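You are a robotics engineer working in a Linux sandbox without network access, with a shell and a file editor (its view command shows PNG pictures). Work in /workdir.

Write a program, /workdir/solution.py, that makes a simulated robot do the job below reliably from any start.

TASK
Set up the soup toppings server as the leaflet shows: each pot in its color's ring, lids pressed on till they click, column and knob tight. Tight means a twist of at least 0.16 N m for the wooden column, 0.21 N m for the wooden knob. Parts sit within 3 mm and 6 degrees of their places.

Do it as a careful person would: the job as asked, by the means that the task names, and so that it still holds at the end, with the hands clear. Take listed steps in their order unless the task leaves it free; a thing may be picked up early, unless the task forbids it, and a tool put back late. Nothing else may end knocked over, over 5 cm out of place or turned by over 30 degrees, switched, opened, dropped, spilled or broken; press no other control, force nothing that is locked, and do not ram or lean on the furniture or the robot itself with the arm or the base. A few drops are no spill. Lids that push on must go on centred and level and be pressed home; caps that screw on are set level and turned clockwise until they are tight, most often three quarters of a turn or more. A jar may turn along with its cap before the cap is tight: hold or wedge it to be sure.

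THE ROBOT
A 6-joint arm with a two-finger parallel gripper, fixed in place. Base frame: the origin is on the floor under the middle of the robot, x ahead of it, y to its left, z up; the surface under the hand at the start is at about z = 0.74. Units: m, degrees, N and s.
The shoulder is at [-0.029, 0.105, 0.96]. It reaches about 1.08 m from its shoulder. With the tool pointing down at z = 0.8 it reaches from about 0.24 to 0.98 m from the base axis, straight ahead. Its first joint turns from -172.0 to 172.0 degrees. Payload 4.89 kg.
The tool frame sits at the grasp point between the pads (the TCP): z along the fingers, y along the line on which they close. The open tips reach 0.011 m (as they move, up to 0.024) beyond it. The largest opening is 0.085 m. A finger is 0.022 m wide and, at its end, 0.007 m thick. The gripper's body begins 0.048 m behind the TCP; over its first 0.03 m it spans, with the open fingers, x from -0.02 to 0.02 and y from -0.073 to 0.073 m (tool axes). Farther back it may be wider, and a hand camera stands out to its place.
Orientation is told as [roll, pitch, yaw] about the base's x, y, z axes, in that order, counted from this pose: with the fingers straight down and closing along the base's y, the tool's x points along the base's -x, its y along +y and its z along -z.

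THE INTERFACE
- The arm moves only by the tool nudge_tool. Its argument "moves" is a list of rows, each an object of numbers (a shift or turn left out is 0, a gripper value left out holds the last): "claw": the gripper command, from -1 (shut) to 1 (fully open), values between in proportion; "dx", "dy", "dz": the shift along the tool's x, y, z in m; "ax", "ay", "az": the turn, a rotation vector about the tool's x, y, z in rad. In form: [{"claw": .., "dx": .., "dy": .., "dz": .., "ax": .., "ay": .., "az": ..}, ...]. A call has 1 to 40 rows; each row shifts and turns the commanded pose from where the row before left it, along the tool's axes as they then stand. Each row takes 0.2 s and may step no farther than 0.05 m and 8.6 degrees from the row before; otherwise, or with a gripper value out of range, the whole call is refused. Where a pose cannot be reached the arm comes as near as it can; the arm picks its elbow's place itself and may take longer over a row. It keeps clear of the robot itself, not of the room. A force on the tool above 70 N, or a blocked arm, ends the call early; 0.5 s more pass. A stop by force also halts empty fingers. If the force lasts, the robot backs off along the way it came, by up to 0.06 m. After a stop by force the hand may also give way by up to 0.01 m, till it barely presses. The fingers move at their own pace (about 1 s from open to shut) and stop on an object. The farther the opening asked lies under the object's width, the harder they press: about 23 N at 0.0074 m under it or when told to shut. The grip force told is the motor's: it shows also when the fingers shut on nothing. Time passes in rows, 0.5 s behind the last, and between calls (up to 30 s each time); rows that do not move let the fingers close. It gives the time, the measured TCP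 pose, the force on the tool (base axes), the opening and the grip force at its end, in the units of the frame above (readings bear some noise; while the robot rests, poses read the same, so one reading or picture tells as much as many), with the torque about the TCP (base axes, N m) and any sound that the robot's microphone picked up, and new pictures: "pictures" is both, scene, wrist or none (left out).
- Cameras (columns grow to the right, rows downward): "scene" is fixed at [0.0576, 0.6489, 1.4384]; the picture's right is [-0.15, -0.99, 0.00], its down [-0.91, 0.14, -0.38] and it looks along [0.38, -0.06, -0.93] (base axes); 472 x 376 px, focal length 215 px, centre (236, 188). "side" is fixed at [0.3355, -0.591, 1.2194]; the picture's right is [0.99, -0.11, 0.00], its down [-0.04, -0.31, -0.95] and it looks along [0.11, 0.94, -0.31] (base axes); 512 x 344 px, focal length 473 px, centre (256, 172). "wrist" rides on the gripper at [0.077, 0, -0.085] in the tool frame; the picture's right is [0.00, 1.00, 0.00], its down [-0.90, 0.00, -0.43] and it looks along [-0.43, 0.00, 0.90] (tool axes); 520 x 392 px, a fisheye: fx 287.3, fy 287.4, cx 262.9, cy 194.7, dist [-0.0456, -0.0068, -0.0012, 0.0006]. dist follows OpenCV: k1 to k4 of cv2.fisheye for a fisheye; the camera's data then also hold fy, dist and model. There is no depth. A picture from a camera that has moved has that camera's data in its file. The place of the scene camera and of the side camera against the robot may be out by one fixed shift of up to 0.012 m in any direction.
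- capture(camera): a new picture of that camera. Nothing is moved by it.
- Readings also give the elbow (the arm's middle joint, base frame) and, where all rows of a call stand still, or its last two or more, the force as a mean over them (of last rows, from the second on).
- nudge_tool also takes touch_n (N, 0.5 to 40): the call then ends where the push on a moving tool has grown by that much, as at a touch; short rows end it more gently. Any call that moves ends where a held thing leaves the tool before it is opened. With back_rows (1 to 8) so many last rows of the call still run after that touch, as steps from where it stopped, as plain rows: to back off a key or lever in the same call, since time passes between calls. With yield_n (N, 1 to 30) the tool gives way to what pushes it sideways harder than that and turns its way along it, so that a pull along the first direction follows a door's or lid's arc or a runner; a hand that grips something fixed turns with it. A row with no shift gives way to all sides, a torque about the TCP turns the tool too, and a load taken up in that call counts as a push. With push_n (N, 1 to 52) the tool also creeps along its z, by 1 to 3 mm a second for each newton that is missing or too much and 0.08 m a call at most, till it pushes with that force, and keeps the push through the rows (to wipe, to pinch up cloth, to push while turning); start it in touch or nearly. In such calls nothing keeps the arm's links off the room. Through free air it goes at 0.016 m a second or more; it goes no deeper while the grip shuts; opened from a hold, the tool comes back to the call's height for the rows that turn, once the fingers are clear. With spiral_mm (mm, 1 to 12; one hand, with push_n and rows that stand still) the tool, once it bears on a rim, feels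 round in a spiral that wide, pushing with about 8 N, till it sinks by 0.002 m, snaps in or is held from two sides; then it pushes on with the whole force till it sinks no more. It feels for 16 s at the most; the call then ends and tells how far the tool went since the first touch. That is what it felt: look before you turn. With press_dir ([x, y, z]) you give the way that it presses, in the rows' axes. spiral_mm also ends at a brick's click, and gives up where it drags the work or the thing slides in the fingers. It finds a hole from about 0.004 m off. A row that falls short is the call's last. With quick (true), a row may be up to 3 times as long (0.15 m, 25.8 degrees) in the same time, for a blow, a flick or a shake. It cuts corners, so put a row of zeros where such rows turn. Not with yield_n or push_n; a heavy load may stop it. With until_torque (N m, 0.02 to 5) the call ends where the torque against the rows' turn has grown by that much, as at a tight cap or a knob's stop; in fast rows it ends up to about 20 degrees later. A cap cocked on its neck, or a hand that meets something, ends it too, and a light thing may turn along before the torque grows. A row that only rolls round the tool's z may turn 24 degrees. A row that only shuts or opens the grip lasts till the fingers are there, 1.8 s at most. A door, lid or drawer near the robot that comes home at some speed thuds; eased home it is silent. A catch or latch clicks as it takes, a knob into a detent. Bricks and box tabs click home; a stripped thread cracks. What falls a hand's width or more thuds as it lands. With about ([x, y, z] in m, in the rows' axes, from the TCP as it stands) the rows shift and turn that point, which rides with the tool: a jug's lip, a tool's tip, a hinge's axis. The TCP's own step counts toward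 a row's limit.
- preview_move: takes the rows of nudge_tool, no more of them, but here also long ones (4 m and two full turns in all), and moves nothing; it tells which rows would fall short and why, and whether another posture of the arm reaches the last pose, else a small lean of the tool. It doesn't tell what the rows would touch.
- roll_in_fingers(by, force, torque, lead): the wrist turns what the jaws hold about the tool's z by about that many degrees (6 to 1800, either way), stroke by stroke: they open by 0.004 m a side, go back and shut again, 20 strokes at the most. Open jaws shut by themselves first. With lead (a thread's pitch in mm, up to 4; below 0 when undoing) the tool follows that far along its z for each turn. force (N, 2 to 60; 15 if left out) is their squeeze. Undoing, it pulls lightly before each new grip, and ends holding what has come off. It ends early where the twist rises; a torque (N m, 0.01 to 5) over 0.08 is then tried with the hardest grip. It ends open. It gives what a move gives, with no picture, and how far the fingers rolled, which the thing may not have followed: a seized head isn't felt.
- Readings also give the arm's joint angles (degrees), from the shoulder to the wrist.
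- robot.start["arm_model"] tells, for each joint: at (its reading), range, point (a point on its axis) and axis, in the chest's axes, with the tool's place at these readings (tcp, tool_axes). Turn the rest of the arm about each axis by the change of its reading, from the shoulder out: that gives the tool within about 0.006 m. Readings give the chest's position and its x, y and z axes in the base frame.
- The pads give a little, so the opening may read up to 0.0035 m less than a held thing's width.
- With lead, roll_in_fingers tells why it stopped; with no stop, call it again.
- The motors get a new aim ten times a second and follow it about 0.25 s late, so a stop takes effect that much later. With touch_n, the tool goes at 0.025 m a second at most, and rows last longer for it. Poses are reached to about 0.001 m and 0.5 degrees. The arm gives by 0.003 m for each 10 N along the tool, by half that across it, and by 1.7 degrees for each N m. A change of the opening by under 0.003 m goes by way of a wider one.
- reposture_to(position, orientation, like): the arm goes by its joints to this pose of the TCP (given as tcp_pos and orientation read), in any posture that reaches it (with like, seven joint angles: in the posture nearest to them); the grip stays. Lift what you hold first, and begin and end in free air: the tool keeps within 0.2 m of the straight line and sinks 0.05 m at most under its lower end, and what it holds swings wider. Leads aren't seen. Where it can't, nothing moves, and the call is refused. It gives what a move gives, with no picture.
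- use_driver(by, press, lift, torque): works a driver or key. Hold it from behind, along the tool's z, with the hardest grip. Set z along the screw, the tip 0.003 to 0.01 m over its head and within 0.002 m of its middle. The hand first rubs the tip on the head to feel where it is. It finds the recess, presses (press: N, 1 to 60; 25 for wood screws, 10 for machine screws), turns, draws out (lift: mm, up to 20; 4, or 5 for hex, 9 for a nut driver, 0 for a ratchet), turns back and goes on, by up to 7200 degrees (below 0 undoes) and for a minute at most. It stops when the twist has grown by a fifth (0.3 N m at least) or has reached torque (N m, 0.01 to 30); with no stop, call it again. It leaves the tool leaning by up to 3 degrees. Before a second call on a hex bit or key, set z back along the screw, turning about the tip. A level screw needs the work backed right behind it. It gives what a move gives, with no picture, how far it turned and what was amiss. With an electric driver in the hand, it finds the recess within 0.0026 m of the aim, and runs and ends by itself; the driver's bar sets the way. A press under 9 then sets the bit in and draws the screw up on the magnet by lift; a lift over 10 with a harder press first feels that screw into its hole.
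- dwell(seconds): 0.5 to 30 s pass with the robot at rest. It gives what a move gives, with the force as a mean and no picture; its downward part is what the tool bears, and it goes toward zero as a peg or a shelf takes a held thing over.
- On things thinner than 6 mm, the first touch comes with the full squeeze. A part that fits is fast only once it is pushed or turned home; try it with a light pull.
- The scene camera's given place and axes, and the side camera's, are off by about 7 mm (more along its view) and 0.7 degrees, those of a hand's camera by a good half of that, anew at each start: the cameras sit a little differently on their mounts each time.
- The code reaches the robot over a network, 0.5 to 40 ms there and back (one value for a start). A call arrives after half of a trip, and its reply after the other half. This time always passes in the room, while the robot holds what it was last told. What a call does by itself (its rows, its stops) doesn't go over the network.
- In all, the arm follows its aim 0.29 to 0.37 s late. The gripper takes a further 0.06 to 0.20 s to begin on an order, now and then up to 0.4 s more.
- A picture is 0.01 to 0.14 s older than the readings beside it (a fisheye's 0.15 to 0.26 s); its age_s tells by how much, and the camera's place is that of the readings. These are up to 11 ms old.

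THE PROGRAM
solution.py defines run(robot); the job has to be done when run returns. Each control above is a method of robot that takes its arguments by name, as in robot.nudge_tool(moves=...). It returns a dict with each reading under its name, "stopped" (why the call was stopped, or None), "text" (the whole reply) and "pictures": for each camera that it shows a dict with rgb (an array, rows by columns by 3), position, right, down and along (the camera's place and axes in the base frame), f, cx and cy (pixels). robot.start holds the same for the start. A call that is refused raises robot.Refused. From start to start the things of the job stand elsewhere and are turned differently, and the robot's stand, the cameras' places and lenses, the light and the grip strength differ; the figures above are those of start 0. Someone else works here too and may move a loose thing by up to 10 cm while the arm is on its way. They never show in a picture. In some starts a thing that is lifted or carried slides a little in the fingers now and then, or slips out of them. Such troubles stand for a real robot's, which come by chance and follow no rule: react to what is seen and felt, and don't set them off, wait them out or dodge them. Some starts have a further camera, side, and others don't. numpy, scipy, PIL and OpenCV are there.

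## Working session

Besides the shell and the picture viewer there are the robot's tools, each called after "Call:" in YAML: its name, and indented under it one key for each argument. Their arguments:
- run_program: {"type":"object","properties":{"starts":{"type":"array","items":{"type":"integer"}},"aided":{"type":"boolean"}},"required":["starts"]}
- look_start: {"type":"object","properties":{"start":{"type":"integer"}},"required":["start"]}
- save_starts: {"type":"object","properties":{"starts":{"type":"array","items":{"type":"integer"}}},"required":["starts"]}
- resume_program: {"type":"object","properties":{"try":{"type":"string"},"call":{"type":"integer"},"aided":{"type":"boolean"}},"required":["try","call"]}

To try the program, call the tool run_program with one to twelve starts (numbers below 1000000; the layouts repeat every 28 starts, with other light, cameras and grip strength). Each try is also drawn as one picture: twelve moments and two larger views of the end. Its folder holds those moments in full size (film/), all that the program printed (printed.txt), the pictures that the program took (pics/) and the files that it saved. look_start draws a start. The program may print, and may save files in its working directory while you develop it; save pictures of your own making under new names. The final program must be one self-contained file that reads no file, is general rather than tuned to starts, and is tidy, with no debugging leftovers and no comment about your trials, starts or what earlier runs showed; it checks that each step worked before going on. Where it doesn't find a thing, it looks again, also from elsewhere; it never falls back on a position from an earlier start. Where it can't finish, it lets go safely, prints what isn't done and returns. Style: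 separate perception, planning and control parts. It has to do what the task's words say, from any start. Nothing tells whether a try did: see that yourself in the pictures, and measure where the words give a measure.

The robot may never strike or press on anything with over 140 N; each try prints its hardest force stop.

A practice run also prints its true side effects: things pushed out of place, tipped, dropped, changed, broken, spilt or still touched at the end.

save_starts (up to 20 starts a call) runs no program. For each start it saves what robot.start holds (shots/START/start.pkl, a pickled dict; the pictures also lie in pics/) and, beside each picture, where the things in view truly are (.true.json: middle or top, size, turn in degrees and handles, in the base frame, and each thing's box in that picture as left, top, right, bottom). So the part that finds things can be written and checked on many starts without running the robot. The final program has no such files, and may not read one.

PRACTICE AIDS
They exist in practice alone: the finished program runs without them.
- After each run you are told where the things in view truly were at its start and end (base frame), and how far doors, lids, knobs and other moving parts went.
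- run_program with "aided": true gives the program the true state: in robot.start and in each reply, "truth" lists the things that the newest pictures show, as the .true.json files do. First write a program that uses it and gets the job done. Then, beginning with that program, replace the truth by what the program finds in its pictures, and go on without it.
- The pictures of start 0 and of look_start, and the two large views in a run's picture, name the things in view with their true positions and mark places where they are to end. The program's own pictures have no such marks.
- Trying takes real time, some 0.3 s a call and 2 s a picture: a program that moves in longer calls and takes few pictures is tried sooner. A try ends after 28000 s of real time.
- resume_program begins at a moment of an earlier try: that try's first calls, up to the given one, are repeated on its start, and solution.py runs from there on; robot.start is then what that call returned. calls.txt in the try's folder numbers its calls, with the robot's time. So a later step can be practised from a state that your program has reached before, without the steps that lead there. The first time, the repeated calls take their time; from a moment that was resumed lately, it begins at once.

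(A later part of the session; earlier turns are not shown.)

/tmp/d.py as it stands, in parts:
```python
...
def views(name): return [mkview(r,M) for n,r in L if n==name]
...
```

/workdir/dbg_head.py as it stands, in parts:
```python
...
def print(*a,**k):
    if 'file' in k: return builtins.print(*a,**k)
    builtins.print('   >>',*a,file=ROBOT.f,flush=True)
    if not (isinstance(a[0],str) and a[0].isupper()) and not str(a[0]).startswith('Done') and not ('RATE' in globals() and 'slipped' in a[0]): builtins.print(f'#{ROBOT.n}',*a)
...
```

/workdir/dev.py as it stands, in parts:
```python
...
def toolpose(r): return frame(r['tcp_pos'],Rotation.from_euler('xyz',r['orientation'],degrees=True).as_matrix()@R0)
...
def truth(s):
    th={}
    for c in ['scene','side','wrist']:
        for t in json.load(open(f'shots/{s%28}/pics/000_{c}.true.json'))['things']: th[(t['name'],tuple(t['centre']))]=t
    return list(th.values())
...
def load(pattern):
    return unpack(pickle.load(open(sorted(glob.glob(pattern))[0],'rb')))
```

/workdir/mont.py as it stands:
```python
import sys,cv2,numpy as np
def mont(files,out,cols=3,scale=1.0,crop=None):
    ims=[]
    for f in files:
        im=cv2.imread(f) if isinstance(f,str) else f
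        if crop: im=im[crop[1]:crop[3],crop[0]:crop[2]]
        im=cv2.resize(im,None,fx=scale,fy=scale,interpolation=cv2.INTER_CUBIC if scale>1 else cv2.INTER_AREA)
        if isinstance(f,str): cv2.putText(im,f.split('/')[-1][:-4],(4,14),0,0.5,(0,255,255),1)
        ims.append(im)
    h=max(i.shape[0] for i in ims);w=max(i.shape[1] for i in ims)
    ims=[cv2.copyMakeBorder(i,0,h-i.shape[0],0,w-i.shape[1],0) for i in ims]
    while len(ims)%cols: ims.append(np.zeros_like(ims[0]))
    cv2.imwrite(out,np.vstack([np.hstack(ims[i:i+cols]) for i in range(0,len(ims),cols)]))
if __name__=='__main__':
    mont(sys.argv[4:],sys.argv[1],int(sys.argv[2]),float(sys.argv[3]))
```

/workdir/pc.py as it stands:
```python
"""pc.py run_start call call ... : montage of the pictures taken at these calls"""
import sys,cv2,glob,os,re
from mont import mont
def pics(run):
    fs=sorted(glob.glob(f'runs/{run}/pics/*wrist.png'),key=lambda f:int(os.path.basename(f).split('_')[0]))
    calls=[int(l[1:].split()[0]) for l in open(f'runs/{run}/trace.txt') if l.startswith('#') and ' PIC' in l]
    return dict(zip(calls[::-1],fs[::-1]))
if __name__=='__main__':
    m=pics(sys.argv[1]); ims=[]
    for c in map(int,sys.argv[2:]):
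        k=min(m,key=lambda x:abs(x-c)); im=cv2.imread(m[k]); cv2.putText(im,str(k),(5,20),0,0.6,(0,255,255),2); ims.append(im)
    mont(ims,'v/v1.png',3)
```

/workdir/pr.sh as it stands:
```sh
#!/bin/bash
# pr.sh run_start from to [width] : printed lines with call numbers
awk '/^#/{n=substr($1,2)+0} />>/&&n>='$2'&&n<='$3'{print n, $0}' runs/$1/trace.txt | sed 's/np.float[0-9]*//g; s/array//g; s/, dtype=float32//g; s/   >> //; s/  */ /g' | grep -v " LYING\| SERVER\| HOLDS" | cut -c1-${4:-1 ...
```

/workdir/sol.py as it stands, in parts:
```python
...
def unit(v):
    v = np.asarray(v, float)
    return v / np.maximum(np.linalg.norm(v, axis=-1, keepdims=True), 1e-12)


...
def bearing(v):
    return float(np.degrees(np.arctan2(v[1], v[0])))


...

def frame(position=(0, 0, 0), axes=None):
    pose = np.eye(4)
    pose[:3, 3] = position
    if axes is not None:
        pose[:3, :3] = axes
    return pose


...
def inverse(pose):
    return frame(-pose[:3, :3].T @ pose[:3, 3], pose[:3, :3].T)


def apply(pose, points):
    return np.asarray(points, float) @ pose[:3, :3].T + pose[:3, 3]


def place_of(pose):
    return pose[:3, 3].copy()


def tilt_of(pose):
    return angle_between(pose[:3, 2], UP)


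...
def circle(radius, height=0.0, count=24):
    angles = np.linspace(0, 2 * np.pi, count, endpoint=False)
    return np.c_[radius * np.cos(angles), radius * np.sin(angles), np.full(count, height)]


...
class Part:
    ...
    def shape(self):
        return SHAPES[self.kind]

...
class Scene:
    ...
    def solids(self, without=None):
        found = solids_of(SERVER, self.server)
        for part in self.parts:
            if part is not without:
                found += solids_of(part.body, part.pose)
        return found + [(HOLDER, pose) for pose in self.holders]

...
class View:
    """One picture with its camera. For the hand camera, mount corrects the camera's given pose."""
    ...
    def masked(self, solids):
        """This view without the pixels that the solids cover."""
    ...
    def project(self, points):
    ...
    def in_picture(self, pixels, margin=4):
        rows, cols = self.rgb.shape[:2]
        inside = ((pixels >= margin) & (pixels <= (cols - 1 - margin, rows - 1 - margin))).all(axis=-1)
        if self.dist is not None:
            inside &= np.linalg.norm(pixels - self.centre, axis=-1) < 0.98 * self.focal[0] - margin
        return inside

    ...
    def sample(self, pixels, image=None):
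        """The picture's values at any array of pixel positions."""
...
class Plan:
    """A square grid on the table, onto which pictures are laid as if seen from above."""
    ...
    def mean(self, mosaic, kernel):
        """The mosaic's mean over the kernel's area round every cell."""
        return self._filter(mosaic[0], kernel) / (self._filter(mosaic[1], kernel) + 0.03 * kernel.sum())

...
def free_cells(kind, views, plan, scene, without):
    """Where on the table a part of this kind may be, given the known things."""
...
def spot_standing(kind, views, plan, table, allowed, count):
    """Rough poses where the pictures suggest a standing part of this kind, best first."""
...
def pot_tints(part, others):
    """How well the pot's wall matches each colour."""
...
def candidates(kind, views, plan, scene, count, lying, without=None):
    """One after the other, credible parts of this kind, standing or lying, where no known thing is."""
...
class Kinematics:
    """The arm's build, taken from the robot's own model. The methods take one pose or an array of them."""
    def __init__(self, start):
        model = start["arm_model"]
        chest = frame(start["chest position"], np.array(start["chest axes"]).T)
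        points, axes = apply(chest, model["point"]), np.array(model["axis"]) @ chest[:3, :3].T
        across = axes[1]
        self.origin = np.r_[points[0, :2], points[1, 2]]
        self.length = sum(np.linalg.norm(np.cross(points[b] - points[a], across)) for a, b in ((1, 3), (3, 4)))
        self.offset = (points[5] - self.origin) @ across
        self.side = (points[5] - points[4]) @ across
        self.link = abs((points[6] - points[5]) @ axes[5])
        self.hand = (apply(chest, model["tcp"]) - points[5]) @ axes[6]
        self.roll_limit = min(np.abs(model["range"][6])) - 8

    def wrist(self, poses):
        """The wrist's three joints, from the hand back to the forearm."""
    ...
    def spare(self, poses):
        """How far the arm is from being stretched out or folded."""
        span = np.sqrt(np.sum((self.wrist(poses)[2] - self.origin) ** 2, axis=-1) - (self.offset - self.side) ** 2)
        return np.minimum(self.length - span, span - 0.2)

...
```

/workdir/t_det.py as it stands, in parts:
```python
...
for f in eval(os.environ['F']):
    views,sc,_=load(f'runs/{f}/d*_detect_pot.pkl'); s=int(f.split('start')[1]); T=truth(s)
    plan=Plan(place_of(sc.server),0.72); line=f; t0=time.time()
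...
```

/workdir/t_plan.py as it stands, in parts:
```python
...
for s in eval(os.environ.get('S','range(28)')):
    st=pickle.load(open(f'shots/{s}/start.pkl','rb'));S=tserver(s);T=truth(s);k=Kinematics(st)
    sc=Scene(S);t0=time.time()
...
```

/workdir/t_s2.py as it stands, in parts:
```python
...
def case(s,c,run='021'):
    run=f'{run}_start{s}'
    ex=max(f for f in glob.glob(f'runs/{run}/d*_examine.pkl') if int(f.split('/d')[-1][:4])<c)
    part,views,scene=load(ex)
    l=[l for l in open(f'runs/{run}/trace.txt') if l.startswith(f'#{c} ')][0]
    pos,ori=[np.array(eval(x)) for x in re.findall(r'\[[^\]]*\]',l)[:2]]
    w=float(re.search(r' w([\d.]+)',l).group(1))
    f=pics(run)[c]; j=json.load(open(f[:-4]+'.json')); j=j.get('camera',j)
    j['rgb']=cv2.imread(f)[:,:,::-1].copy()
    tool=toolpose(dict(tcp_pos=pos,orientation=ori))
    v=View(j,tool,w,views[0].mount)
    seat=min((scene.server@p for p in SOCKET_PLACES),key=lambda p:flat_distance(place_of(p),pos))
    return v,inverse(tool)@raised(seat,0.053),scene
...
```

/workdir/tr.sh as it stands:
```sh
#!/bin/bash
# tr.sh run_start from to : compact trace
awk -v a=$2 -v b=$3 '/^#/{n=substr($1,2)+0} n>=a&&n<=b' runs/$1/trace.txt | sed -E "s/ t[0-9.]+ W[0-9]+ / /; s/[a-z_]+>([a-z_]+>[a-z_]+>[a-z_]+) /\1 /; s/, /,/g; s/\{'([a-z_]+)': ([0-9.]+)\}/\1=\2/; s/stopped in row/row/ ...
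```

```bash
cd /workdir; ./pr.sh 022_start10 48 300 200 | grep -v "PERCH " | cut -c1-150 | awk 'NR<32 || /lid|pot/' | head -90; ./tr.sh 022_start10 293 299 200
```

```text
58 WHERE spoon []
58 PERCHES spoon ['[0.335 0.336 0.813] t173 m0.28', '[0.357 0.326 0.764] t92 m0.26']
64 EXAMINE spoon [0.3394 0.3299 0.8702] NONE
70 EXAMINE spoon [0.3149 0.3651 0.7661] NONE
70 Gave up the spoon is not to be seen
71 GRIP spoon seat cost 0.5 pitch 0 open 0.032 turn 0
75 EXAMINE spoon [0.3254 0.8276 0.7487] [-0.1 -0.5 -0.5] t0 m0.51
75 INBOWL 0.69
75 GRIP spoon seat cost 0.9 pitch 0 open 0.032 turn 0
92 WHERE spoon []
92 PERCHES spoon ['[0.428 0.469 0.772] t94 m0.28']
98 EXAMINE spoon [0.3914 0.5131 0.7758] NONE
98 Gave up the spoon is not to be seen
99 GRIP knob seat cost 0.5 pitch 0 open 0.042 turn 0
103 EXAMINE knob [0.8949 0.2609 0.7483] [-0.3 -0.5 -0.2] t0 m0.70
103 GRIP knob seat cost 0.1 pitch 0 open 0.042 turn -20
120 WHERE knob []
120 PERCHES knob []
120 Gave up the knob is not to be seen
121 GRIP lid seat None
121 GRIP lid seat None
121 GRIP lid stand cost 0.0 pitch 0 open 0.073 turn -0
125 EXAMINE lid [0.532 0.5685 0.7412] [ 0.3 0.2 -1. ] t0 m0.74
125 GRIP lid stand cost 0.0 pitch 0 open 0.073 turn -0
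132 HOLD lid [-0.1 0. 0. ] 0.0
139 GRIP lid seat None
139 GRIP lid seat None
139 GRIP lid stand cost 0.0 pitch 0 open 0.073 turn -0
143 EXAMINE lid [0.532 0.5685 0.7412] [ 0.1 0.5 -1. ] t0 m0.76
143 GRIP lid stand cost 0.0 pitch 0 open 0.073 turn -0
150 HOLD lid [0. 0. 0.] 0.0
156 GRIP lid seat None
156 GRIP lid seat None
156 GRIP lid stand cost 0.0 pitch 0 open 0.073 turn -0
160 EXAMINE lid [0.5323 0.5687 0.7401] [-0.1 0.4 -0. ] t0 m0.76
160 GRIP lid stand cost 0.0 pitch 0 open 0.073 turn -0
167 HOLD lid [0.1 0. 0. ] 0.0
175 GRIP lid seat None
175 GRIP lid seat None
175 GRIP lid stand cost 0.0 pitch 0 open 0.073 turn -0
179 EXAMINE lid [0.532 0.569 0.7401] [ 0.2 -1.1 -0. ] t0 m0.75
179 GRIP lid stand cost 0.0 pitch 0 open 0.073 turn -0
186 HOLD lid [0.1 0. 0. ] 0.0
190 GRIP lid seat None
190 GRIP lid seat None
190 GRIP lid stand cost 0.0 pitch 0 open 0.073 turn -0
194 EXAMINE lid [0.5322 0.5691 0.7401] [0.2 0.1 0. ] t0 m0.77
194 GRIP lid stand cost 0.0 pitch 0 open 0.073 turn -0
201 HOLD lid [0. 0. 0.] 0.0
206 GRIP lid seat None
206 GRIP lid seat None
206 GRIP lid stand cost 0.0 pitch 0 open 0.073 turn -0
210 EXAMINE lid [0.5322 0.5691 0.7401] [ 0.1 0.6 -0. ] t0 m0.75
210 GRIP lid stand cost 0.0 pitch 0 open 0.073 turn -0
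217 HOLD lid [-0.1 0. 0. ] 0.0
222 GRIP lid seat None
222 GRIP lid seat None
222 GRIP lid stand cost 0.0 pitch 0 open 0.073 turn -0
226 EXAMINE lid [0.5323 0.5692 0.7401] [ 0.1 -0.1 -0. ] t0 m0.76
226 GRIP lid stand cost 0.0 pitch 0 open 0.073 turn -0
233 HOLD lid [-0.1 0. 0. ] 0.0
243 GRIP lid seat None
243 GRIP lid seat None
243 GRIP lid stand cost 0.0 pitch 0 open 0.073 turn -0
247 EXAMINE lid [0.5323 0.5697 0.7401] [-0.8 0.3 -0. ] t0 m0.72
247 GRIP lid stand cost 0.0 pitch 0 open 0.073 turn -0
254 HOLD lid [0.3 0. 0. ] 0.0
264 Gave up the lid cannot be gripped where it is
266 GRIP red pot seat cost 0.3 pitch 0 open 0.064 turn 0
270 EXAMINE red pot [0.1621 0.5309 0.7403] [ 0.2 -0.4 -0.2] t0 m0.59
270 GRIP red pot seat cost 0.5 pitch 0 open 0.064 turn -0
287 WHERE red pot []
287 PERCHES red pot ['[0.388 0.266 0.773] t71 m0.28']
293 EXAMINE red pot [0.4091 0.2727 0.7653] NONE
293 Gave up the red pot is not to be seen
#293 look_at>look_from>view [0.3858,0.2605,0.872] [-0.2,-15.0,58.4] F[0.21,0.13,0.04] T[0.01,-0.01,0.03] w0.0852 PIC 
 >> EXAMINE red pot [0.4091 0.2727 0.7653] NONE
 >> Gave up the red pot is not to be seen
#294 stand_clear>travel [0.328,0.3205,1.0593] [-0.1,0.0,49.6] F[-0.3,0.2,-0.6] T[-0.01,-0.02,0.0] w0.0852 
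 >> GRIP dish seat cost 9.1 pitch 38 open 0.016 turn 50
#295 look_from>travel [0.8296,0.0274,0.8992] [38.3,0.1,29.7] F[-0.4,-0.9,0.1] T[-0.01,0.0,0.01] w0.06 
#296 inspect>look_from>view [0.8296,0.0275,0.8991] [38.3,0.1,29.7] F[-0.14,0.02,0.19] T[-0.02,0.0,-0.02] w0.06 PIC 
#297 look_from>travel [0.8432,0.014,0.8406] [37.6,-0.1,31.1] F[-1.6,-1.1,0.0] T[0.09,-0.1,-0.12] w0.06 row 4: the arm was blocked (forearm on something outside) 
 >> Gave up the hand was stopped on its way: row 4: the arm was blocked (forearm on something outside); the commanded pose is now the measured one
#298 stand_clear>travel [0.8411,0.0144,0.8571] [37.5,-0.3,31.2] F[0.9,-1.1,0.1] T[-0.03,-0.03,0.03] w0.06 row 2: the arm was blocked 
 >> Stopped: the hand was stopped on its way: row 2: the arm was blocked; the commanded pose is now the measured one. Not done: go.
#299 stand_clear>travel [0.3313,0.3164,1.0613] [0.0,0.0,49.4] F[-0.6,0.5,-0.3] T[-0.01,0.01,-0.06] w0.06 
```

```bash
cd /workdir; ls runs/022_start10/film; tail -8 runs/022_start10/calls.txt | cut -c1-250; grep -c "blocked" runs/0[12]*/trace.txt | grep -v ":0"; python3 - <<'E'
from dev import *
vs,sc,i,c,tr=load('runs/022_start10/d0287_where_pot.pkl')
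print(sc.leaflet, [ (p.name,np.round(p.middle,3)) for p in sc.parts if p.kind in('column','knob','dish','spoon') or p.colour=='red'])
kin=Kinematics(pickle.load(open('shots/10/start.pkl','rb')))
t=toolpose(dict(tcp_pos=[0.8432,0.014,0.8406],orientation=[37.6,-0.1,31.1]))
print(kin.wrist(t),kin.spare(t),kin.origin)
part=sc.parts[i]
pl=Plan(c,0.2)
al=free_cells('pot',vs,pl,sc,part); print(al.mean())
ps=spot_standing('pot',[v.masked(sc.solids(part)) for v in vs],pl,sc.table,al,6); print([place_of(p) for p in ps])
print([(np.round(g.middle,3),g.match,tilt_of(g.pose),pot_tints(g,sc.solids(part))) for g in candidates('pot',vs,pl,sc,6,False,part)])
mont([v.rgb[:,:,::-1] for v in vs],'v/v1.png',4)
E
```

```text
00_0s.png
01_26s.png
02_46s.png
03_108s.png
04_136s.png
05_195s.png
06_248s.png
07_315s.png
08_415s.png
09_514s.png
10_607s.png
11_740s.png
292 724.4 s nudge_tool
293 725.3 s nudge_tool
294 728.1 s nudge_tool
295 732.6 s nudge_tool
296 733.5 s nudge_tool
297 734.8 s nudge_tool
298 735.8 s nudge_tool
299 740.2 s nudge_tool
runs/022_start10/trace.txt:4
[[ 0.7069 -0.7074  0.      0.687 ]
 [ 0.7074  0.7069  0.      0.6081]
 [ 0.      0.      1.      0.7401]
 [ 0.      0.      0.      1.    ]] [('red pot', array([0.389, 0.281, 0.764])), ('dish', array([0.795, 0.085, 0.751])), ('column', array([0.806, 0.311, 0.809])), ('spoon', array([0.357, 0.326, 0.764])), ('spoon', array([0.428, 0.469, 0.772])), ('spoon', array([0.386, 0.768, 0.805])), ('knob', array([0.413, 0.286, 0.763]))]
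(array([ 0.9192, -0.1127,  1.0324]), array([ 0.8357, -0.0881,  1.0817]), array([ 0.7999, -0.21  ,  1.0817])) 0.03795571859290092 [0.0597 0.0001 0.9598]
0.65140625
[array([0.3941, 0.2669, 0.7441]), array([0.1741, 0.2219, 0.7441]), array([0.2691, 0.1769, 0.7441]), array([0.1991, 0.2469, 0.7441]), array([0.2491, 0.1544, 0.7441]), array([0.3141, 0.1319, 0.7441])]
[]
```

View /workdir/runs/022_start10/film.png

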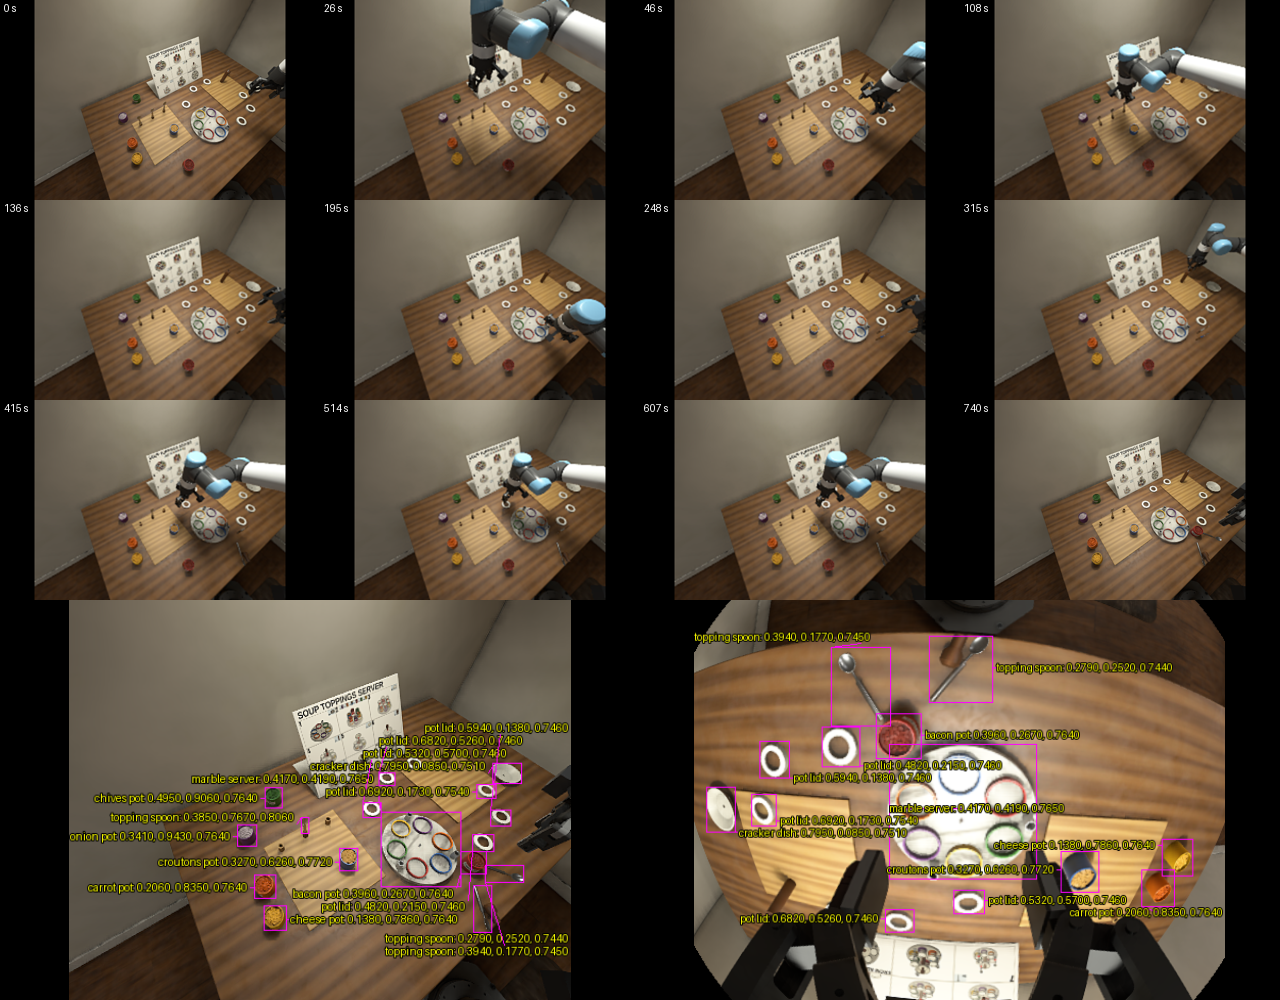

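```bash
cd /workdir; ls shots/10/pics runs/022_start10/pics | head -14; python3 - <<'E'
from dev import *
from pc import pics
st=pickle.load(open('shots/10/start.pkl','rb'))
ims=[]
P=np.array([[0.9192,-0.1127,1.0324],[0.8357,-0.0881,1.0817],[0.7999,-0.21,1.0817],[0.7999,-0.21,0.74],[0.6,-0.16,1.12]])
for k,p in st['pictures'].items():
    if k=='wrist': continue
    v=View(p); im=cv2.resize(v.rgb[:,:,::-1],None,fx=1.6,fy=1.6); print(k,v.eye)
    for u in v.project(P)*1.6: cv2.circle(im,(int(u[0]),int(u[1])),4,(0,255,255),-1)
    ims.append(im[:550,:820])
m=pics('022_start10'); ks=sorted(m)
for k in ks[1:6]+[296]: ims.append(cv2.imread(m[k]))
H=[cv2.resize(i,(520,392)) for i in ims]
mont(H,'v/v1.png',3)
E
```

```text
runs/022_start10/pics:
000_scene.json
000_scene.png
000_side.json
000_side.png
000_wrist.json
000_wrist.png
003_wrist.json
003_wrist.png
006_wrist.json
006_wrist.png
008_wrist.json
008_wrist.png
011_wrist.json
scene [0.061  0.6522 1.4402]
side [-0.7611  0.8587  1.1691]
```

View /workdir/v/v1.png

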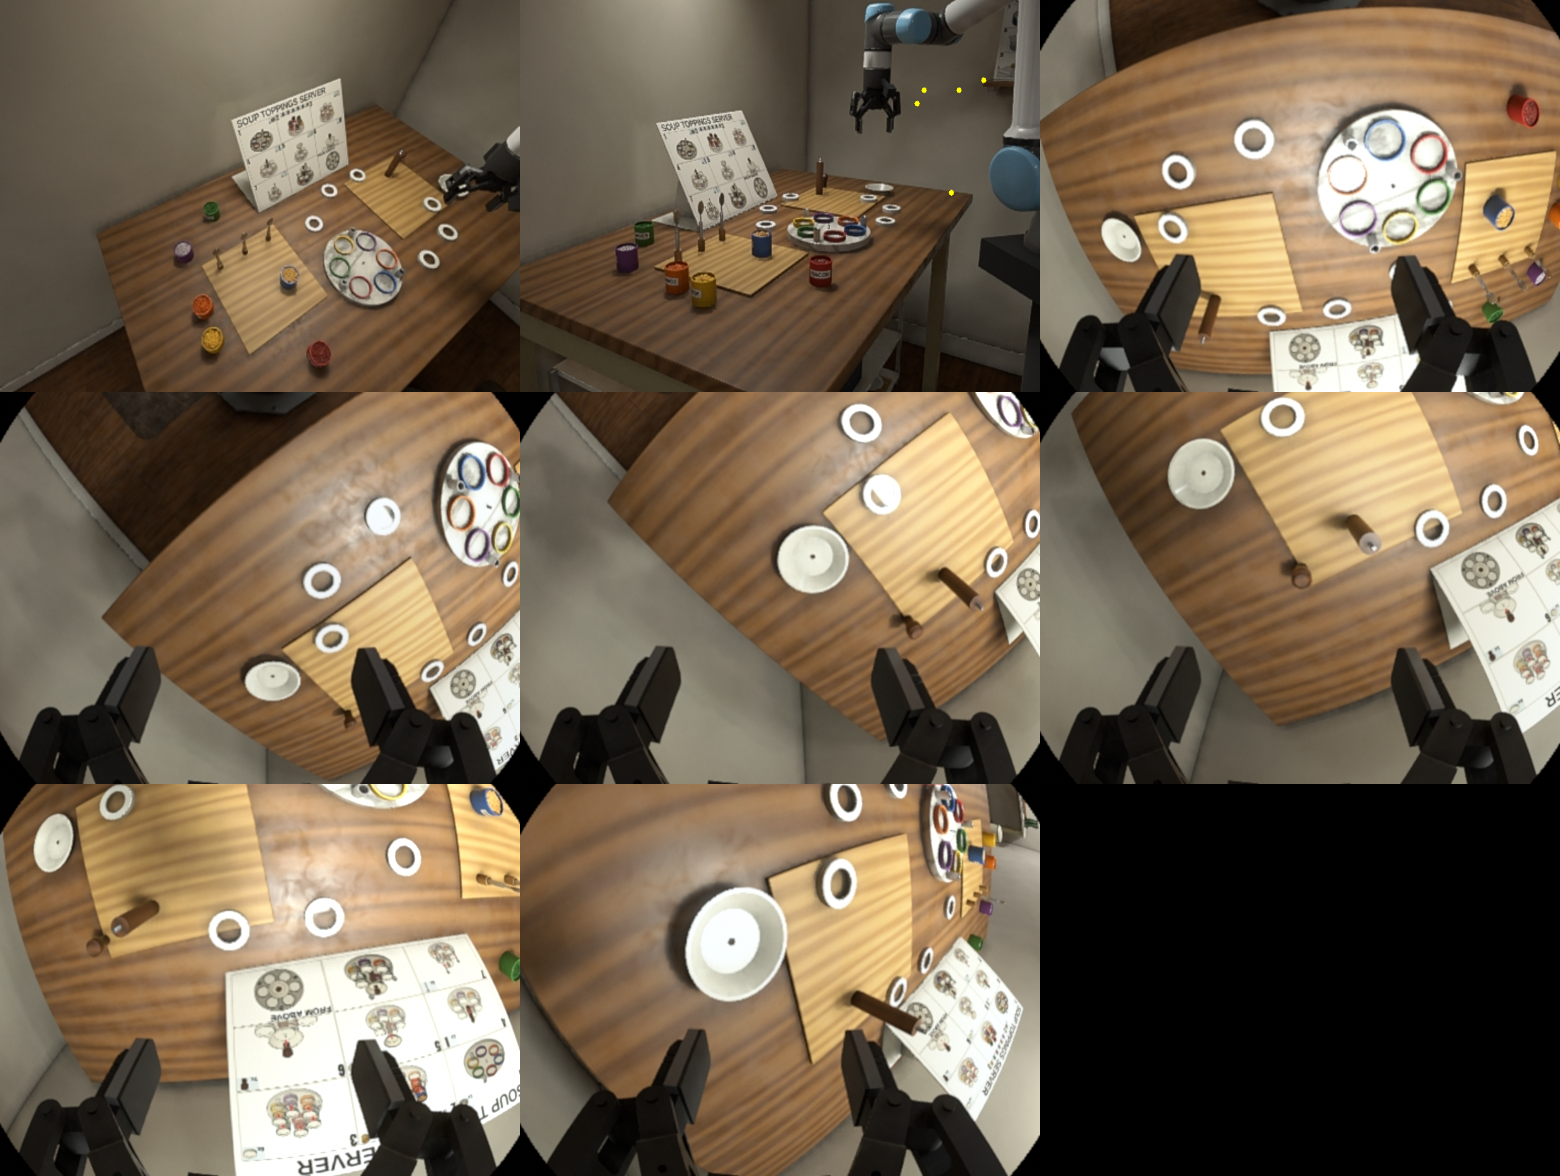

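```bash
cd /workdir; python3 - <<'E'
from dev import *
ims=[]
for s in range(28):
    st=pickle.load(open(f'shots/{s}/start.pkl','rb'))
    t=[t for t in truth(s) if 'server' in t['name']][0]; sp=[t['yaw'] for t in truth(s) if 'spoon' in t['name']]
    print(s,np.round(st['chest position'],3),round(bearing(st['chest axes'][0])),t['centre'][:2],sp[:1],list(st['pictures']),np.round(st['pictures']['scene']['position'],2))
    if s<20:
        im=cv2.resize(st['pictures']['scene']['rgb'][:,:,::-1],(312,248)); im=np.clip(255*(im/255.)**0.7,0,255).astype(np.uint8); cv2.putText(im,str(s),(5,20),0,0.6,(0,255,255),2); ims.append(im)
mont(ims,'v/v1.png',5)
E
```

```text
0 [ 0.   -0.    0.96] 0 [0.419, 0.557] [-45.0] ['scene', 'wrist', 'side'] [0.06 0.65 1.44]
1 [-0.   -0.    0.96] 0 [0.514, 0.511] [-45.0] ['scene', 'wrist', 'side'] [0.06 0.5  1.44]
2 [-0.   -0.    0.96] 0 [0.509, 0.487] [-45.0] ['scene', 'wrist', 'side'] [0.06 0.5  1.28]
3 [0.   0.   0.96] 0 [0.396, 0.366] [-45.0] ['scene', 'wrist', 'side'] [0.06 0.5  1.44]
4 [-0.   -0.    0.96] 0 [0.46, 0.441] [-45.0] ['scene', 'wrist', 'side'] [0.06 0.64 1.44]
5 [0.   0.   0.96] 0 [0.507, 0.477] [-45.0] ['scene', 'wrist', 'side'] [0.06 0.65 1.28]
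6 [-0.    0.    0.96] 0 [0.466, 0.591] [-45.0] ['scene', 'wrist', 'side'] [0.23 0.65 1.44]
7 [-0.   -0.    0.96] 0 [0.412, 0.505] [-45.0] ['scene', 'wrist', 'side'] [0.4  0.65 1.44]
8 [ 0.   -0.    0.96] 0 [0.464, 0.424] [-45.0] ['scene', 'wrist', 'side'] [0.06 0.5  1.44]
9 [ 0.   -0.    0.96] 0 [0.427, 0.593] [-45.0] ['scene', 'wrist', 'side'] [0.4  0.65 1.44]
10 [-0.    0.    0.96] 0 [0.417, 0.419] [-45.0] ['scene', 'wrist', 'side'] [0.06 0.65 1.44]
11 [0.   0.   0.96] 0 [0.519, 0.505] [-45.0] ['scene', 'wrist', 'side'] [0.06 0.5  1.28]
12 [ 0.   -0.    0.96] 0 [0.356, 0.531] [-45.0] ['scene', 'wrist', 'side'] [0.05 0.5  1.28]
13 [-0.    0.    0.96] 0 [0.437, 0.407] [-45.0] ['scene', 'wrist', 'side'] [0.22 0.5  1.44]
14 [-0.   -0.    0.96] 0 [0.453, 0.505] [-45.0] ['scene', 'wrist', 'side'] [0.23 0.5  1.44]
15 [0.   0.   0.96] 0 [0.481, 0.469] [-45.0] ['scene', 'wrist', 'side'] [0.06 0.64 1.44]
16 [-0.    0.    0.96] 0 [0.562, 0.467] [-43.0] ['scene', 'wrist', 'side'] [ 0.06 -0.49  1.45]
17 [-0.   -0.    0.96] 0 [0.377, 0.543] [-45.0] ['scene', 'wrist', 'side'] [0.05 0.5  1.28]
18 [-0.    0.    0.96] 0 [0.41, 0.547] [-45.0] ['scene', 'wrist', 'side'] [0.4  0.65 1.44]
19 [ 0.   -0.    0.96] 0 [0.61, 0.13] [-90.0] ['scene', 'wrist', 'side'] [ 0.41 -0.49  1.28]
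20 [ 0.   -0.    0.96] 0 [0.455, 0.363] [-45.0] ['scene', 'wrist', 'side'] [0.4  0.5  1.44]
21 [-0.   -0.    0.96] 0 [0.582, 0.516] [-45.0] ['scene', 'wrist', 'side'] [0.06 0.64 1.44]
22 [0.   0.   0.96] 0 [0.367, 0.508] [-45.0] ['scene', 'wrist', 'side'] [0.4  0.65 1.44]
23 [-0.   -0.    0.96] 0 [0.331, 0.454] [-45.0] ['scene', 'wrist', 'side'] [0.06 0.65 1.28]
24 [0.   0.   0.96] 0 [0.516, 0.417] [-45.0] ['scene', 'wrist', 'side'] [0.06 0.64 1.28]
25 [0.   0.   0.96] 0 [0.46, 0.427] [-45.0] ['scene', 'wrist', 'side'] [0.4  0.5  1.44]
26 [0.   0.   0.96] 0 [0.544, 0.543] [-45.0] ['scene', 'wrist', 'side'] [ 0.05 -0.49  1.44]
27 [0.   0.   0.96] 0 [0.491, 0.443] [-45.0] ['scene', 'wrist', 'side'] [0.06 0.5  1.44]
```

View /workdir/v/v1.png

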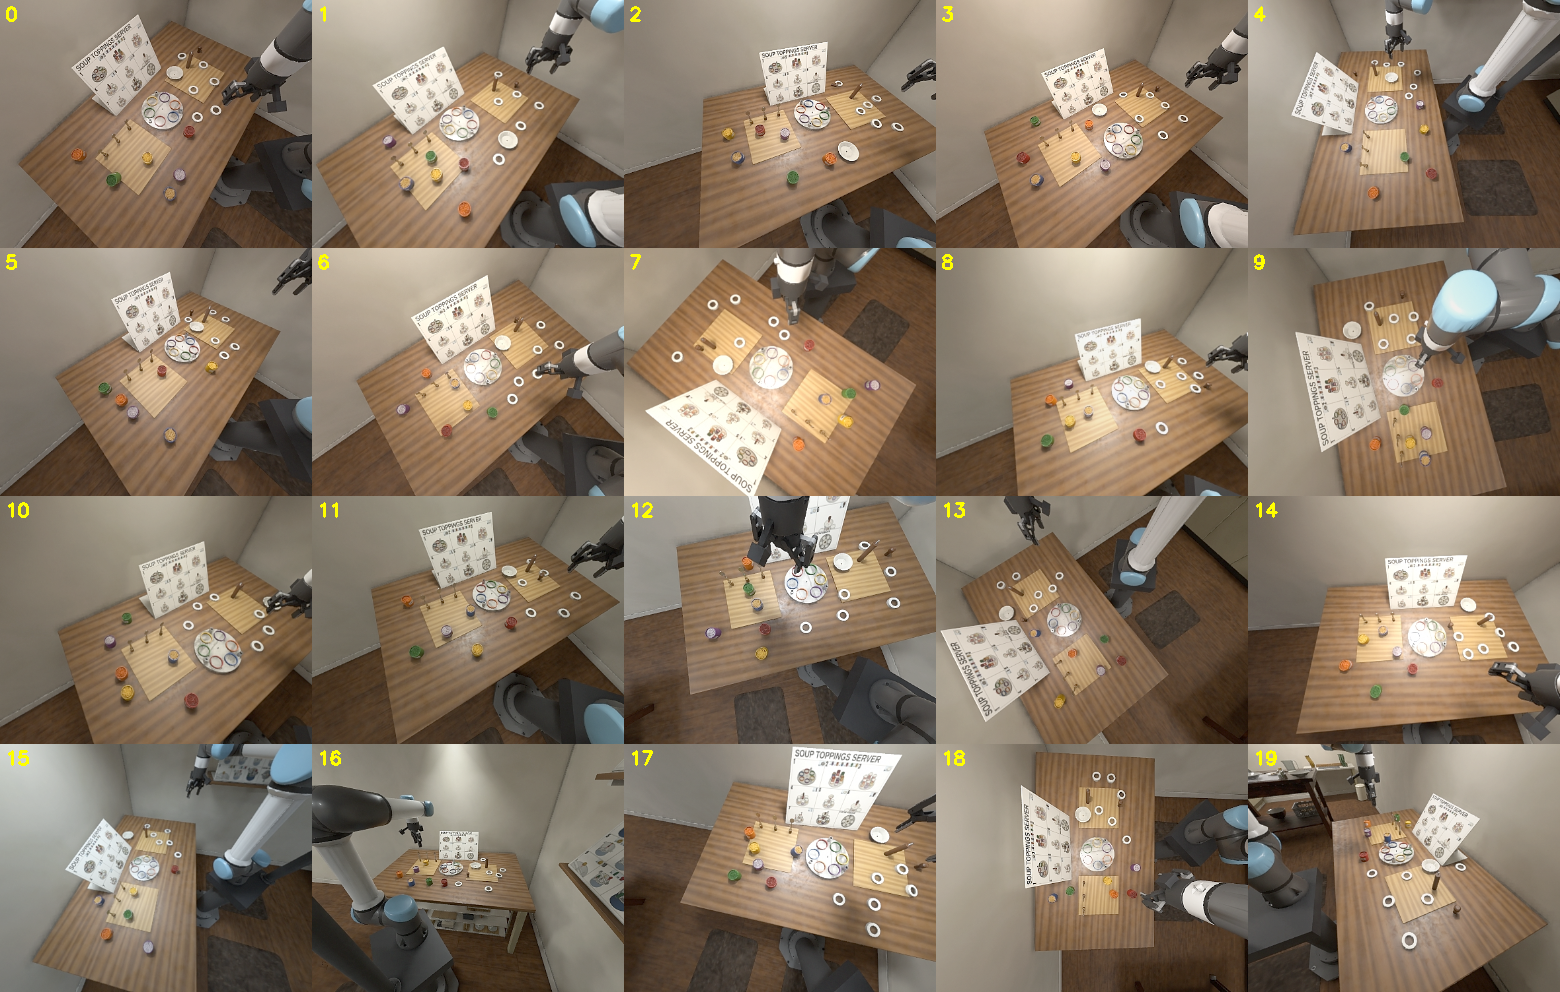

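```bash
cd /workdir; cat > t_w1.py <<'E'
from dev import *
import re
ims=[]
seen=set()
for run in sorted(glob.glob('runs/0[12][0-9]_start*'))[::-1]:
    s=int(run.split('start')[1]); f=glob.glob(run+'/d*_detect_pot.pkl')
    if not f or not glob.glob(run+'/trace.txt'): continue
    try: views,sc,_=load(sorted(f)[0])
    except Exception as e: continue
    kin=Kinematics(pickle.load(open(f'shots/{s%28}/start.pkl','rb')))
    P=[];N=[]
    for l in open(run+'/trace.txt'):
        if l.startswith('#'):
            a=re.findall(r'\[[^\]]*\]',l[l.rindex('}')+1:] if '}' in l else l); P.append(toolpose(dict(tcp_pos=eval(a[0]),orientation=eval(a[1])))); N.append(l.split()[0]+' '+l.split()[3][-30:])
    W=apply(inverse(sc.leaflet),np.array(kin.wrist(np.array(P))))
    i=np.unravel_index(np.argmin(W[...,1]),W.shape[:2]); j=np.unravel_index(np.argmax(W[...,0]),W.shape[:2])
    print(run[5:],'base',np.round(apply(inverse(sc.leaflet),kin.origin)[:2],2),'ymin',np.round(W[i],3),N[i[1]],'xmax %.3f'%W[j][0],'ymax %.2f'%W[...,1].max())
    if s%28 not in seen and len(ims)<6:
        seen.add(s%28)
        x,y=np.meshgrid(np.arange(-1.0,0.6,0.004),np.arange(-1.0,1.0,0.004),indexing='ij')
        pts=apply(sc.leaflet,np.dstack([x,y,0*x])); tot=0;cnt=0
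        for v in views[:10]:
            px=v.project(pts); w=(v.sample(px,v.free)*v.in_picture(px)*unit(pts-v.eye)[...,2]**4)[...,None]; tot=tot+v.sample(px)*w; cnt=cnt+w
        im=(tot/(cnt+1e-6))[:,:,::-1].astype(np.uint8).copy()
        for k in range(0,500,25): im[::6,k]=(0,255,255) if k==250 else (255,255,0)
        for k in range(0,400,25): im[k,::6]=(0,255,255) if k==250 else (255,255,0)
        ims.append(im)
mont(ims,'v/v1.png',3)
E
python3 t_w1.py | sort -t'[' -k3,3 | awk '{print}' | cut -c1-150 | sort -k7 | head -70
```

```text
019_start9 base [-0.87 -0.08] ymin [-0.5   -0.502  0.562] #11 survey>sweep>look_from>view xmax -0.052 ymax 0.48
015_start2 base [-0.82 -0.06] ymin [-0.31  -0.519  0.561] #8 sweep>look_from>travel>move xmax -0.029 ymax 0.46
017_start25 base [-0.78 -0.07] ymin [-0.29  -0.536  0.563] #8 sweep>look_from>travel>move xmax 0.069 ymax 0.45
015_start21 base [-0.9   0.13] ymin [-0.448 -0.387  0.562] #8 sweep>look_from>travel>move xmax -0.051 ymax 0.59
016_start21 base [-0.9   0.12] ymin [-0.446 -0.389  0.562] #8 sweep>look_from>travel>move xmax -0.050 ymax 0.59
017_start21 base [-0.89  0.13] ymin [-0.348 -0.423  0.255] #420 take>grasp>settle>move xmax -0.000 ymax 0.59
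016_start10 base [-0.87  0.01] ymin [-0.368 -0.438  0.562] #8 sweep>look_from>travel>move xmax -0.087 ymax 0.54
015_start10 base [-0.88  0.01] ymin [-0.366 -0.441  0.561] #9 survey>sweep>look_from>view xmax -0.090 ymax 0.54
018_start10 base [-0.87  0.01] ymin [-0.367 -0.442  0.561] #8 sweep>look_from>travel>move xmax -0.058 ymax 0.54
019_start10 base [-0.87  0.01] ymin [-0.365 -0.442  0.561] #8 sweep>look_from>travel>move xmax -0.084 ymax 0.54
018_start4 base [-0.78  0.02] ymin [-0.298 -0.457  0.564] #8 sweep>look_from>travel>move xmax -0.000 ymax 0.56
015_start4 base [-0.78  0.02] ymin [-0.299 -0.457  0.564] #9 survey>sweep>look_from>view xmax 0.015 ymax 0.52
020_start27 base [-0.83  0.04] ymin [-0.278 -0.473  0.461] #543 hover>look_from>travel>move xmax 0.044 ymax 0.53
021_start16 base [-0.88  0.08] ymin [-0.333 -0.481  0.329] #598 inspect>look_from>travel>move xmax -0.014 ymax 0.53
017_start24 base [-0.83  0.03] ymin [-0.381 -0.484  0.559] #9 survey>sweep>look_from>view xmax 0.015 ymax 0.51
020_start32 base [-0.78  0.01] ymin [-0.339 -0.485  0.374] #222 inspect>look_from>travel>move xmax 0.054 ymax 0.54
014_start3 base [-0.83 -0.02] ymin [-0.335 -0.492  0.56 ] #8 r8 xmax -0.047 ymax 0.51
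017_start18 base [-0.82 -0.06] ymin [-0.352 -0.498  0.263] #275 take>grasp>settle>move xmax 0.009 ymax 0.50
014_start0 base [-0.83 -0.11] ymin [-0.425 -0.504  0.561] #8 r8 xmax -0.031 ymax 0.52
020_start28 base [-0.83 -0.11] ymin [-0.424 -0.504  0.563] #8 sweep>look_from>travel>move xmax -0.030 ymax 0.51
020_start31 base [-0.83 -0.02] ymin [-0.334 -0.51   0.361] #465 take>grasp>travel>move xmax 0.030 ymax 0.51
015_start1 base [-0.83 -0.04] ymin [-0.335 -0.51   0.563] #8 sweep>look_from>travel>move xmax -0.033 ymax 0.47
018_start1 base [-0.83 -0.05] ymin [-0.333 -0.511  0.564] #8 sweep>look_from>travel>move xmax -0.031 ymax 0.49
018_start14 base [-0.84 -0.08] ymin [-0.465 -0.512  0.562] #8 sweep>look_from>travel>move xmax -0.031 ymax 0.46
021_start8 base [-0.76 -0.05] ymin [-0.257 -0.514  0.56 ] #8 sweep>look_from>travel>move xmax 0.027 ymax 0.62
019_start2 base [-0.82 -0.06] ymin [-0.313 -0.516  0.559] #8 sweep>look_from>travel>move xmax -0.027 ymax 0.46
015_start5 base [-0.83 -0.02] ymin [-0.279 -0.517  0.333] #93 take>grasp>travel>move xmax -0.052 ymax 0.49
020_start33 base [-0.83 -0.02] ymin [-0.279 -0.518  0.333] #325 take>grasp>travel>move xmax 0.030 ymax 0.48
015_start8 base [-0.76 -0.06] ymin [-0.257 -0.518  0.564] #13 survey>sweep>look_from>view xmax 0.028 ymax 0.45
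021_start13 base [-0.82 -0.01] ymin [-0.237 -0.519  0.283] #736 install>pick_up>take>move xmax 0.037 ymax 0.73
016_start2 base [-0.82 -0.06] ymin [-0.309 -0.52   0.559] #8 sweep>look_from>travel>move xmax -0.028 ymax 0.46
015_start9 base [-0.87 -0.07] ymin [-0.293 -0.521  0.274] #144 take>grasp>travel>move xmax -0.052 ymax 0.48
021_start19 base [-0.76 -0.13] ymin [-0.345 -0.521  0.56 ] #9 survey>sweep>look_from>view xmax 0.062 ymax 0.49
019_start5 base [-0.83 -0.03] ymin [-0.294 -0.522  0.334] #209 inspect>look_from>travel>move xmax -0.049 ymax 0.48
015_start6 base [-0.86 -0.12] ymin [-0.468 -0.524  0.561] #8 sweep>look_from>travel>move xmax -0.033 ymax 0.45
019_start12 base [-0.75 -0.16] ymin [-0.315 -0.525  0.563] #10 sweep>look_from>travel>move xmax 0.052 ymax 0.45
015_start12 base [-0.75 -0.16] ymin [-0.314 -0.528  0.562] #10 sweep>look_from>travel>move xmax 0.053 ymax 0.44
016_start13 base [-0.82 -0.01] ymin [-0.248 -0.529  0.298] #118 take>grasp>travel>move xmax -0.044 ymax 0.48
018_start12 base [-0.75 -0.17] ymin [-0.312 -0.53   0.562] #10 sweep>look_from>travel>move xmax 0.052 ymax 0.44
020_start34 base [-0.86 -0.12] ymin [-0.241 -0.531  0.396] #369 inspect>look_from>travel>move xmax -0.024 ymax 0.48
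018_start7 base [-0.83 -0.12] ymin [-0.438 -0.533  0.483] #354 sweep>look_from>travel>move xmax -0.001 ymax 0.44
022_start7 base [-0.83 -0.12] ymin [-0.443 -0.533  0.562] #8 sweep>look_from>travel>move xmax 0.056 ymax 0.44
020_start30 base [-0.82 -0.06] ymin [-0.339 -0.538  0.333] #305 take>grasp>travel>move xmax 0.052 ymax 0.57
015_start7 base [-0.83 -0.13] ymin [-0.437 -0.538  0.466] #150 sweep>look_from>travel>move xmax -0.028 ymax 0.44
019_start14 base [-0.84 -0.08] ymin [-0.204 -0.539  0.313] #218 inspect>look_from>travel>move xmax -0.019 ymax 0.46
015_start11 base [-0.88 -0.08] ymin [-0.387 -0.539  0.561] #8 sweep>look_from>travel>move xmax -0.084 ymax 0.43
017_start14 base [-0.84 -0.08] ymin [-0.358 -0.54   0.347] #274 take>grasp>travel>move xmax -0.043 ymax 0.46
017_start13 base [-0.82 -0.01] ymin [-0.242 -0.542  0.325] #337 take>grasp>travel>move xmax 0.055 ymax 0.48
021_start7 base [-0.83 -0.12] ymin [-0.155 -0.544  0.33 ] #563 inspect>look_from>travel>move xmax 0.045 ymax 0.68
017_start23 base [-0.77 -0.12] ymin [-0.398 -0.545  0.478] #514 sweep>look_from>travel>move xmax 0.054 ymax 0.45
021_start9 base [-0.87 -0.08] ymin [-0.258 -0.55   0.285] #449 inspect>look_from>travel>move xmax 0.005 ymax 0.52
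016_start17 base [-0.82 -0.13] ymin [-0.438 -0.552  0.562] #8 sweep>look_from>travel>move xmax -0.021 ymax 0.45
017_start2 base [-0.82 -0.06] ymin [-0.266 -0.553  0.397] #269 inspect>look_from>travel>move xmax 0.029 ymax 0.49
017_start17 base [-0.82 -0.13] ymin [-0.437 -0.554  0.562] #8 sweep>look_from>travel>move xmax -0.020 ymax 0.43
020_start29 base [-0.83 -0.05] ymin [-0.214 -0.555  0.299] #337 install>pick_up>take>move xmax 0.030 ymax 0.46
016_start14 base [-0.84 -0.08] ymin [-0.265 -0.558  0.295] #113 take>grasp>travel>move xmax -0.044 ymax 0.47
017_start26 base [-0.87 -0.05] ymin [-0.393 -0.559  0.399] #683 inspect>look_from>travel>move xmax -0.009 ymax 0.47
021_start11 base [-0.88 -0.08] ymin [-0.365 -0.567  0.512] #614 look_at>look_from>travel>move xmax 0.000 ymax 0.48
017_start22 base [-0.82 -0.16] ymin [-0.371 -0.596  0.345] #354 take>grasp>travel>move xmax 0.039 ymax 0.46
017_start20 base [-0.79 -0.06] ymin [-0.341 -0.609  0.399] #521 inspect>look_from>travel>move xmax 0.078 ymax 0.41
021_start15 base [-0.79 -0.04] ymin [-0.401 -0.632  0.26 ] #681 set_down>let_go>withdraw>move xmax 0.072 ymax 0.51
022_start10 base [-0.87  0.01] ymin [-0.346 -0.674  0.292] #297 inspect>look_from>travel>move xmax -0.088 ymax 0.53
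```

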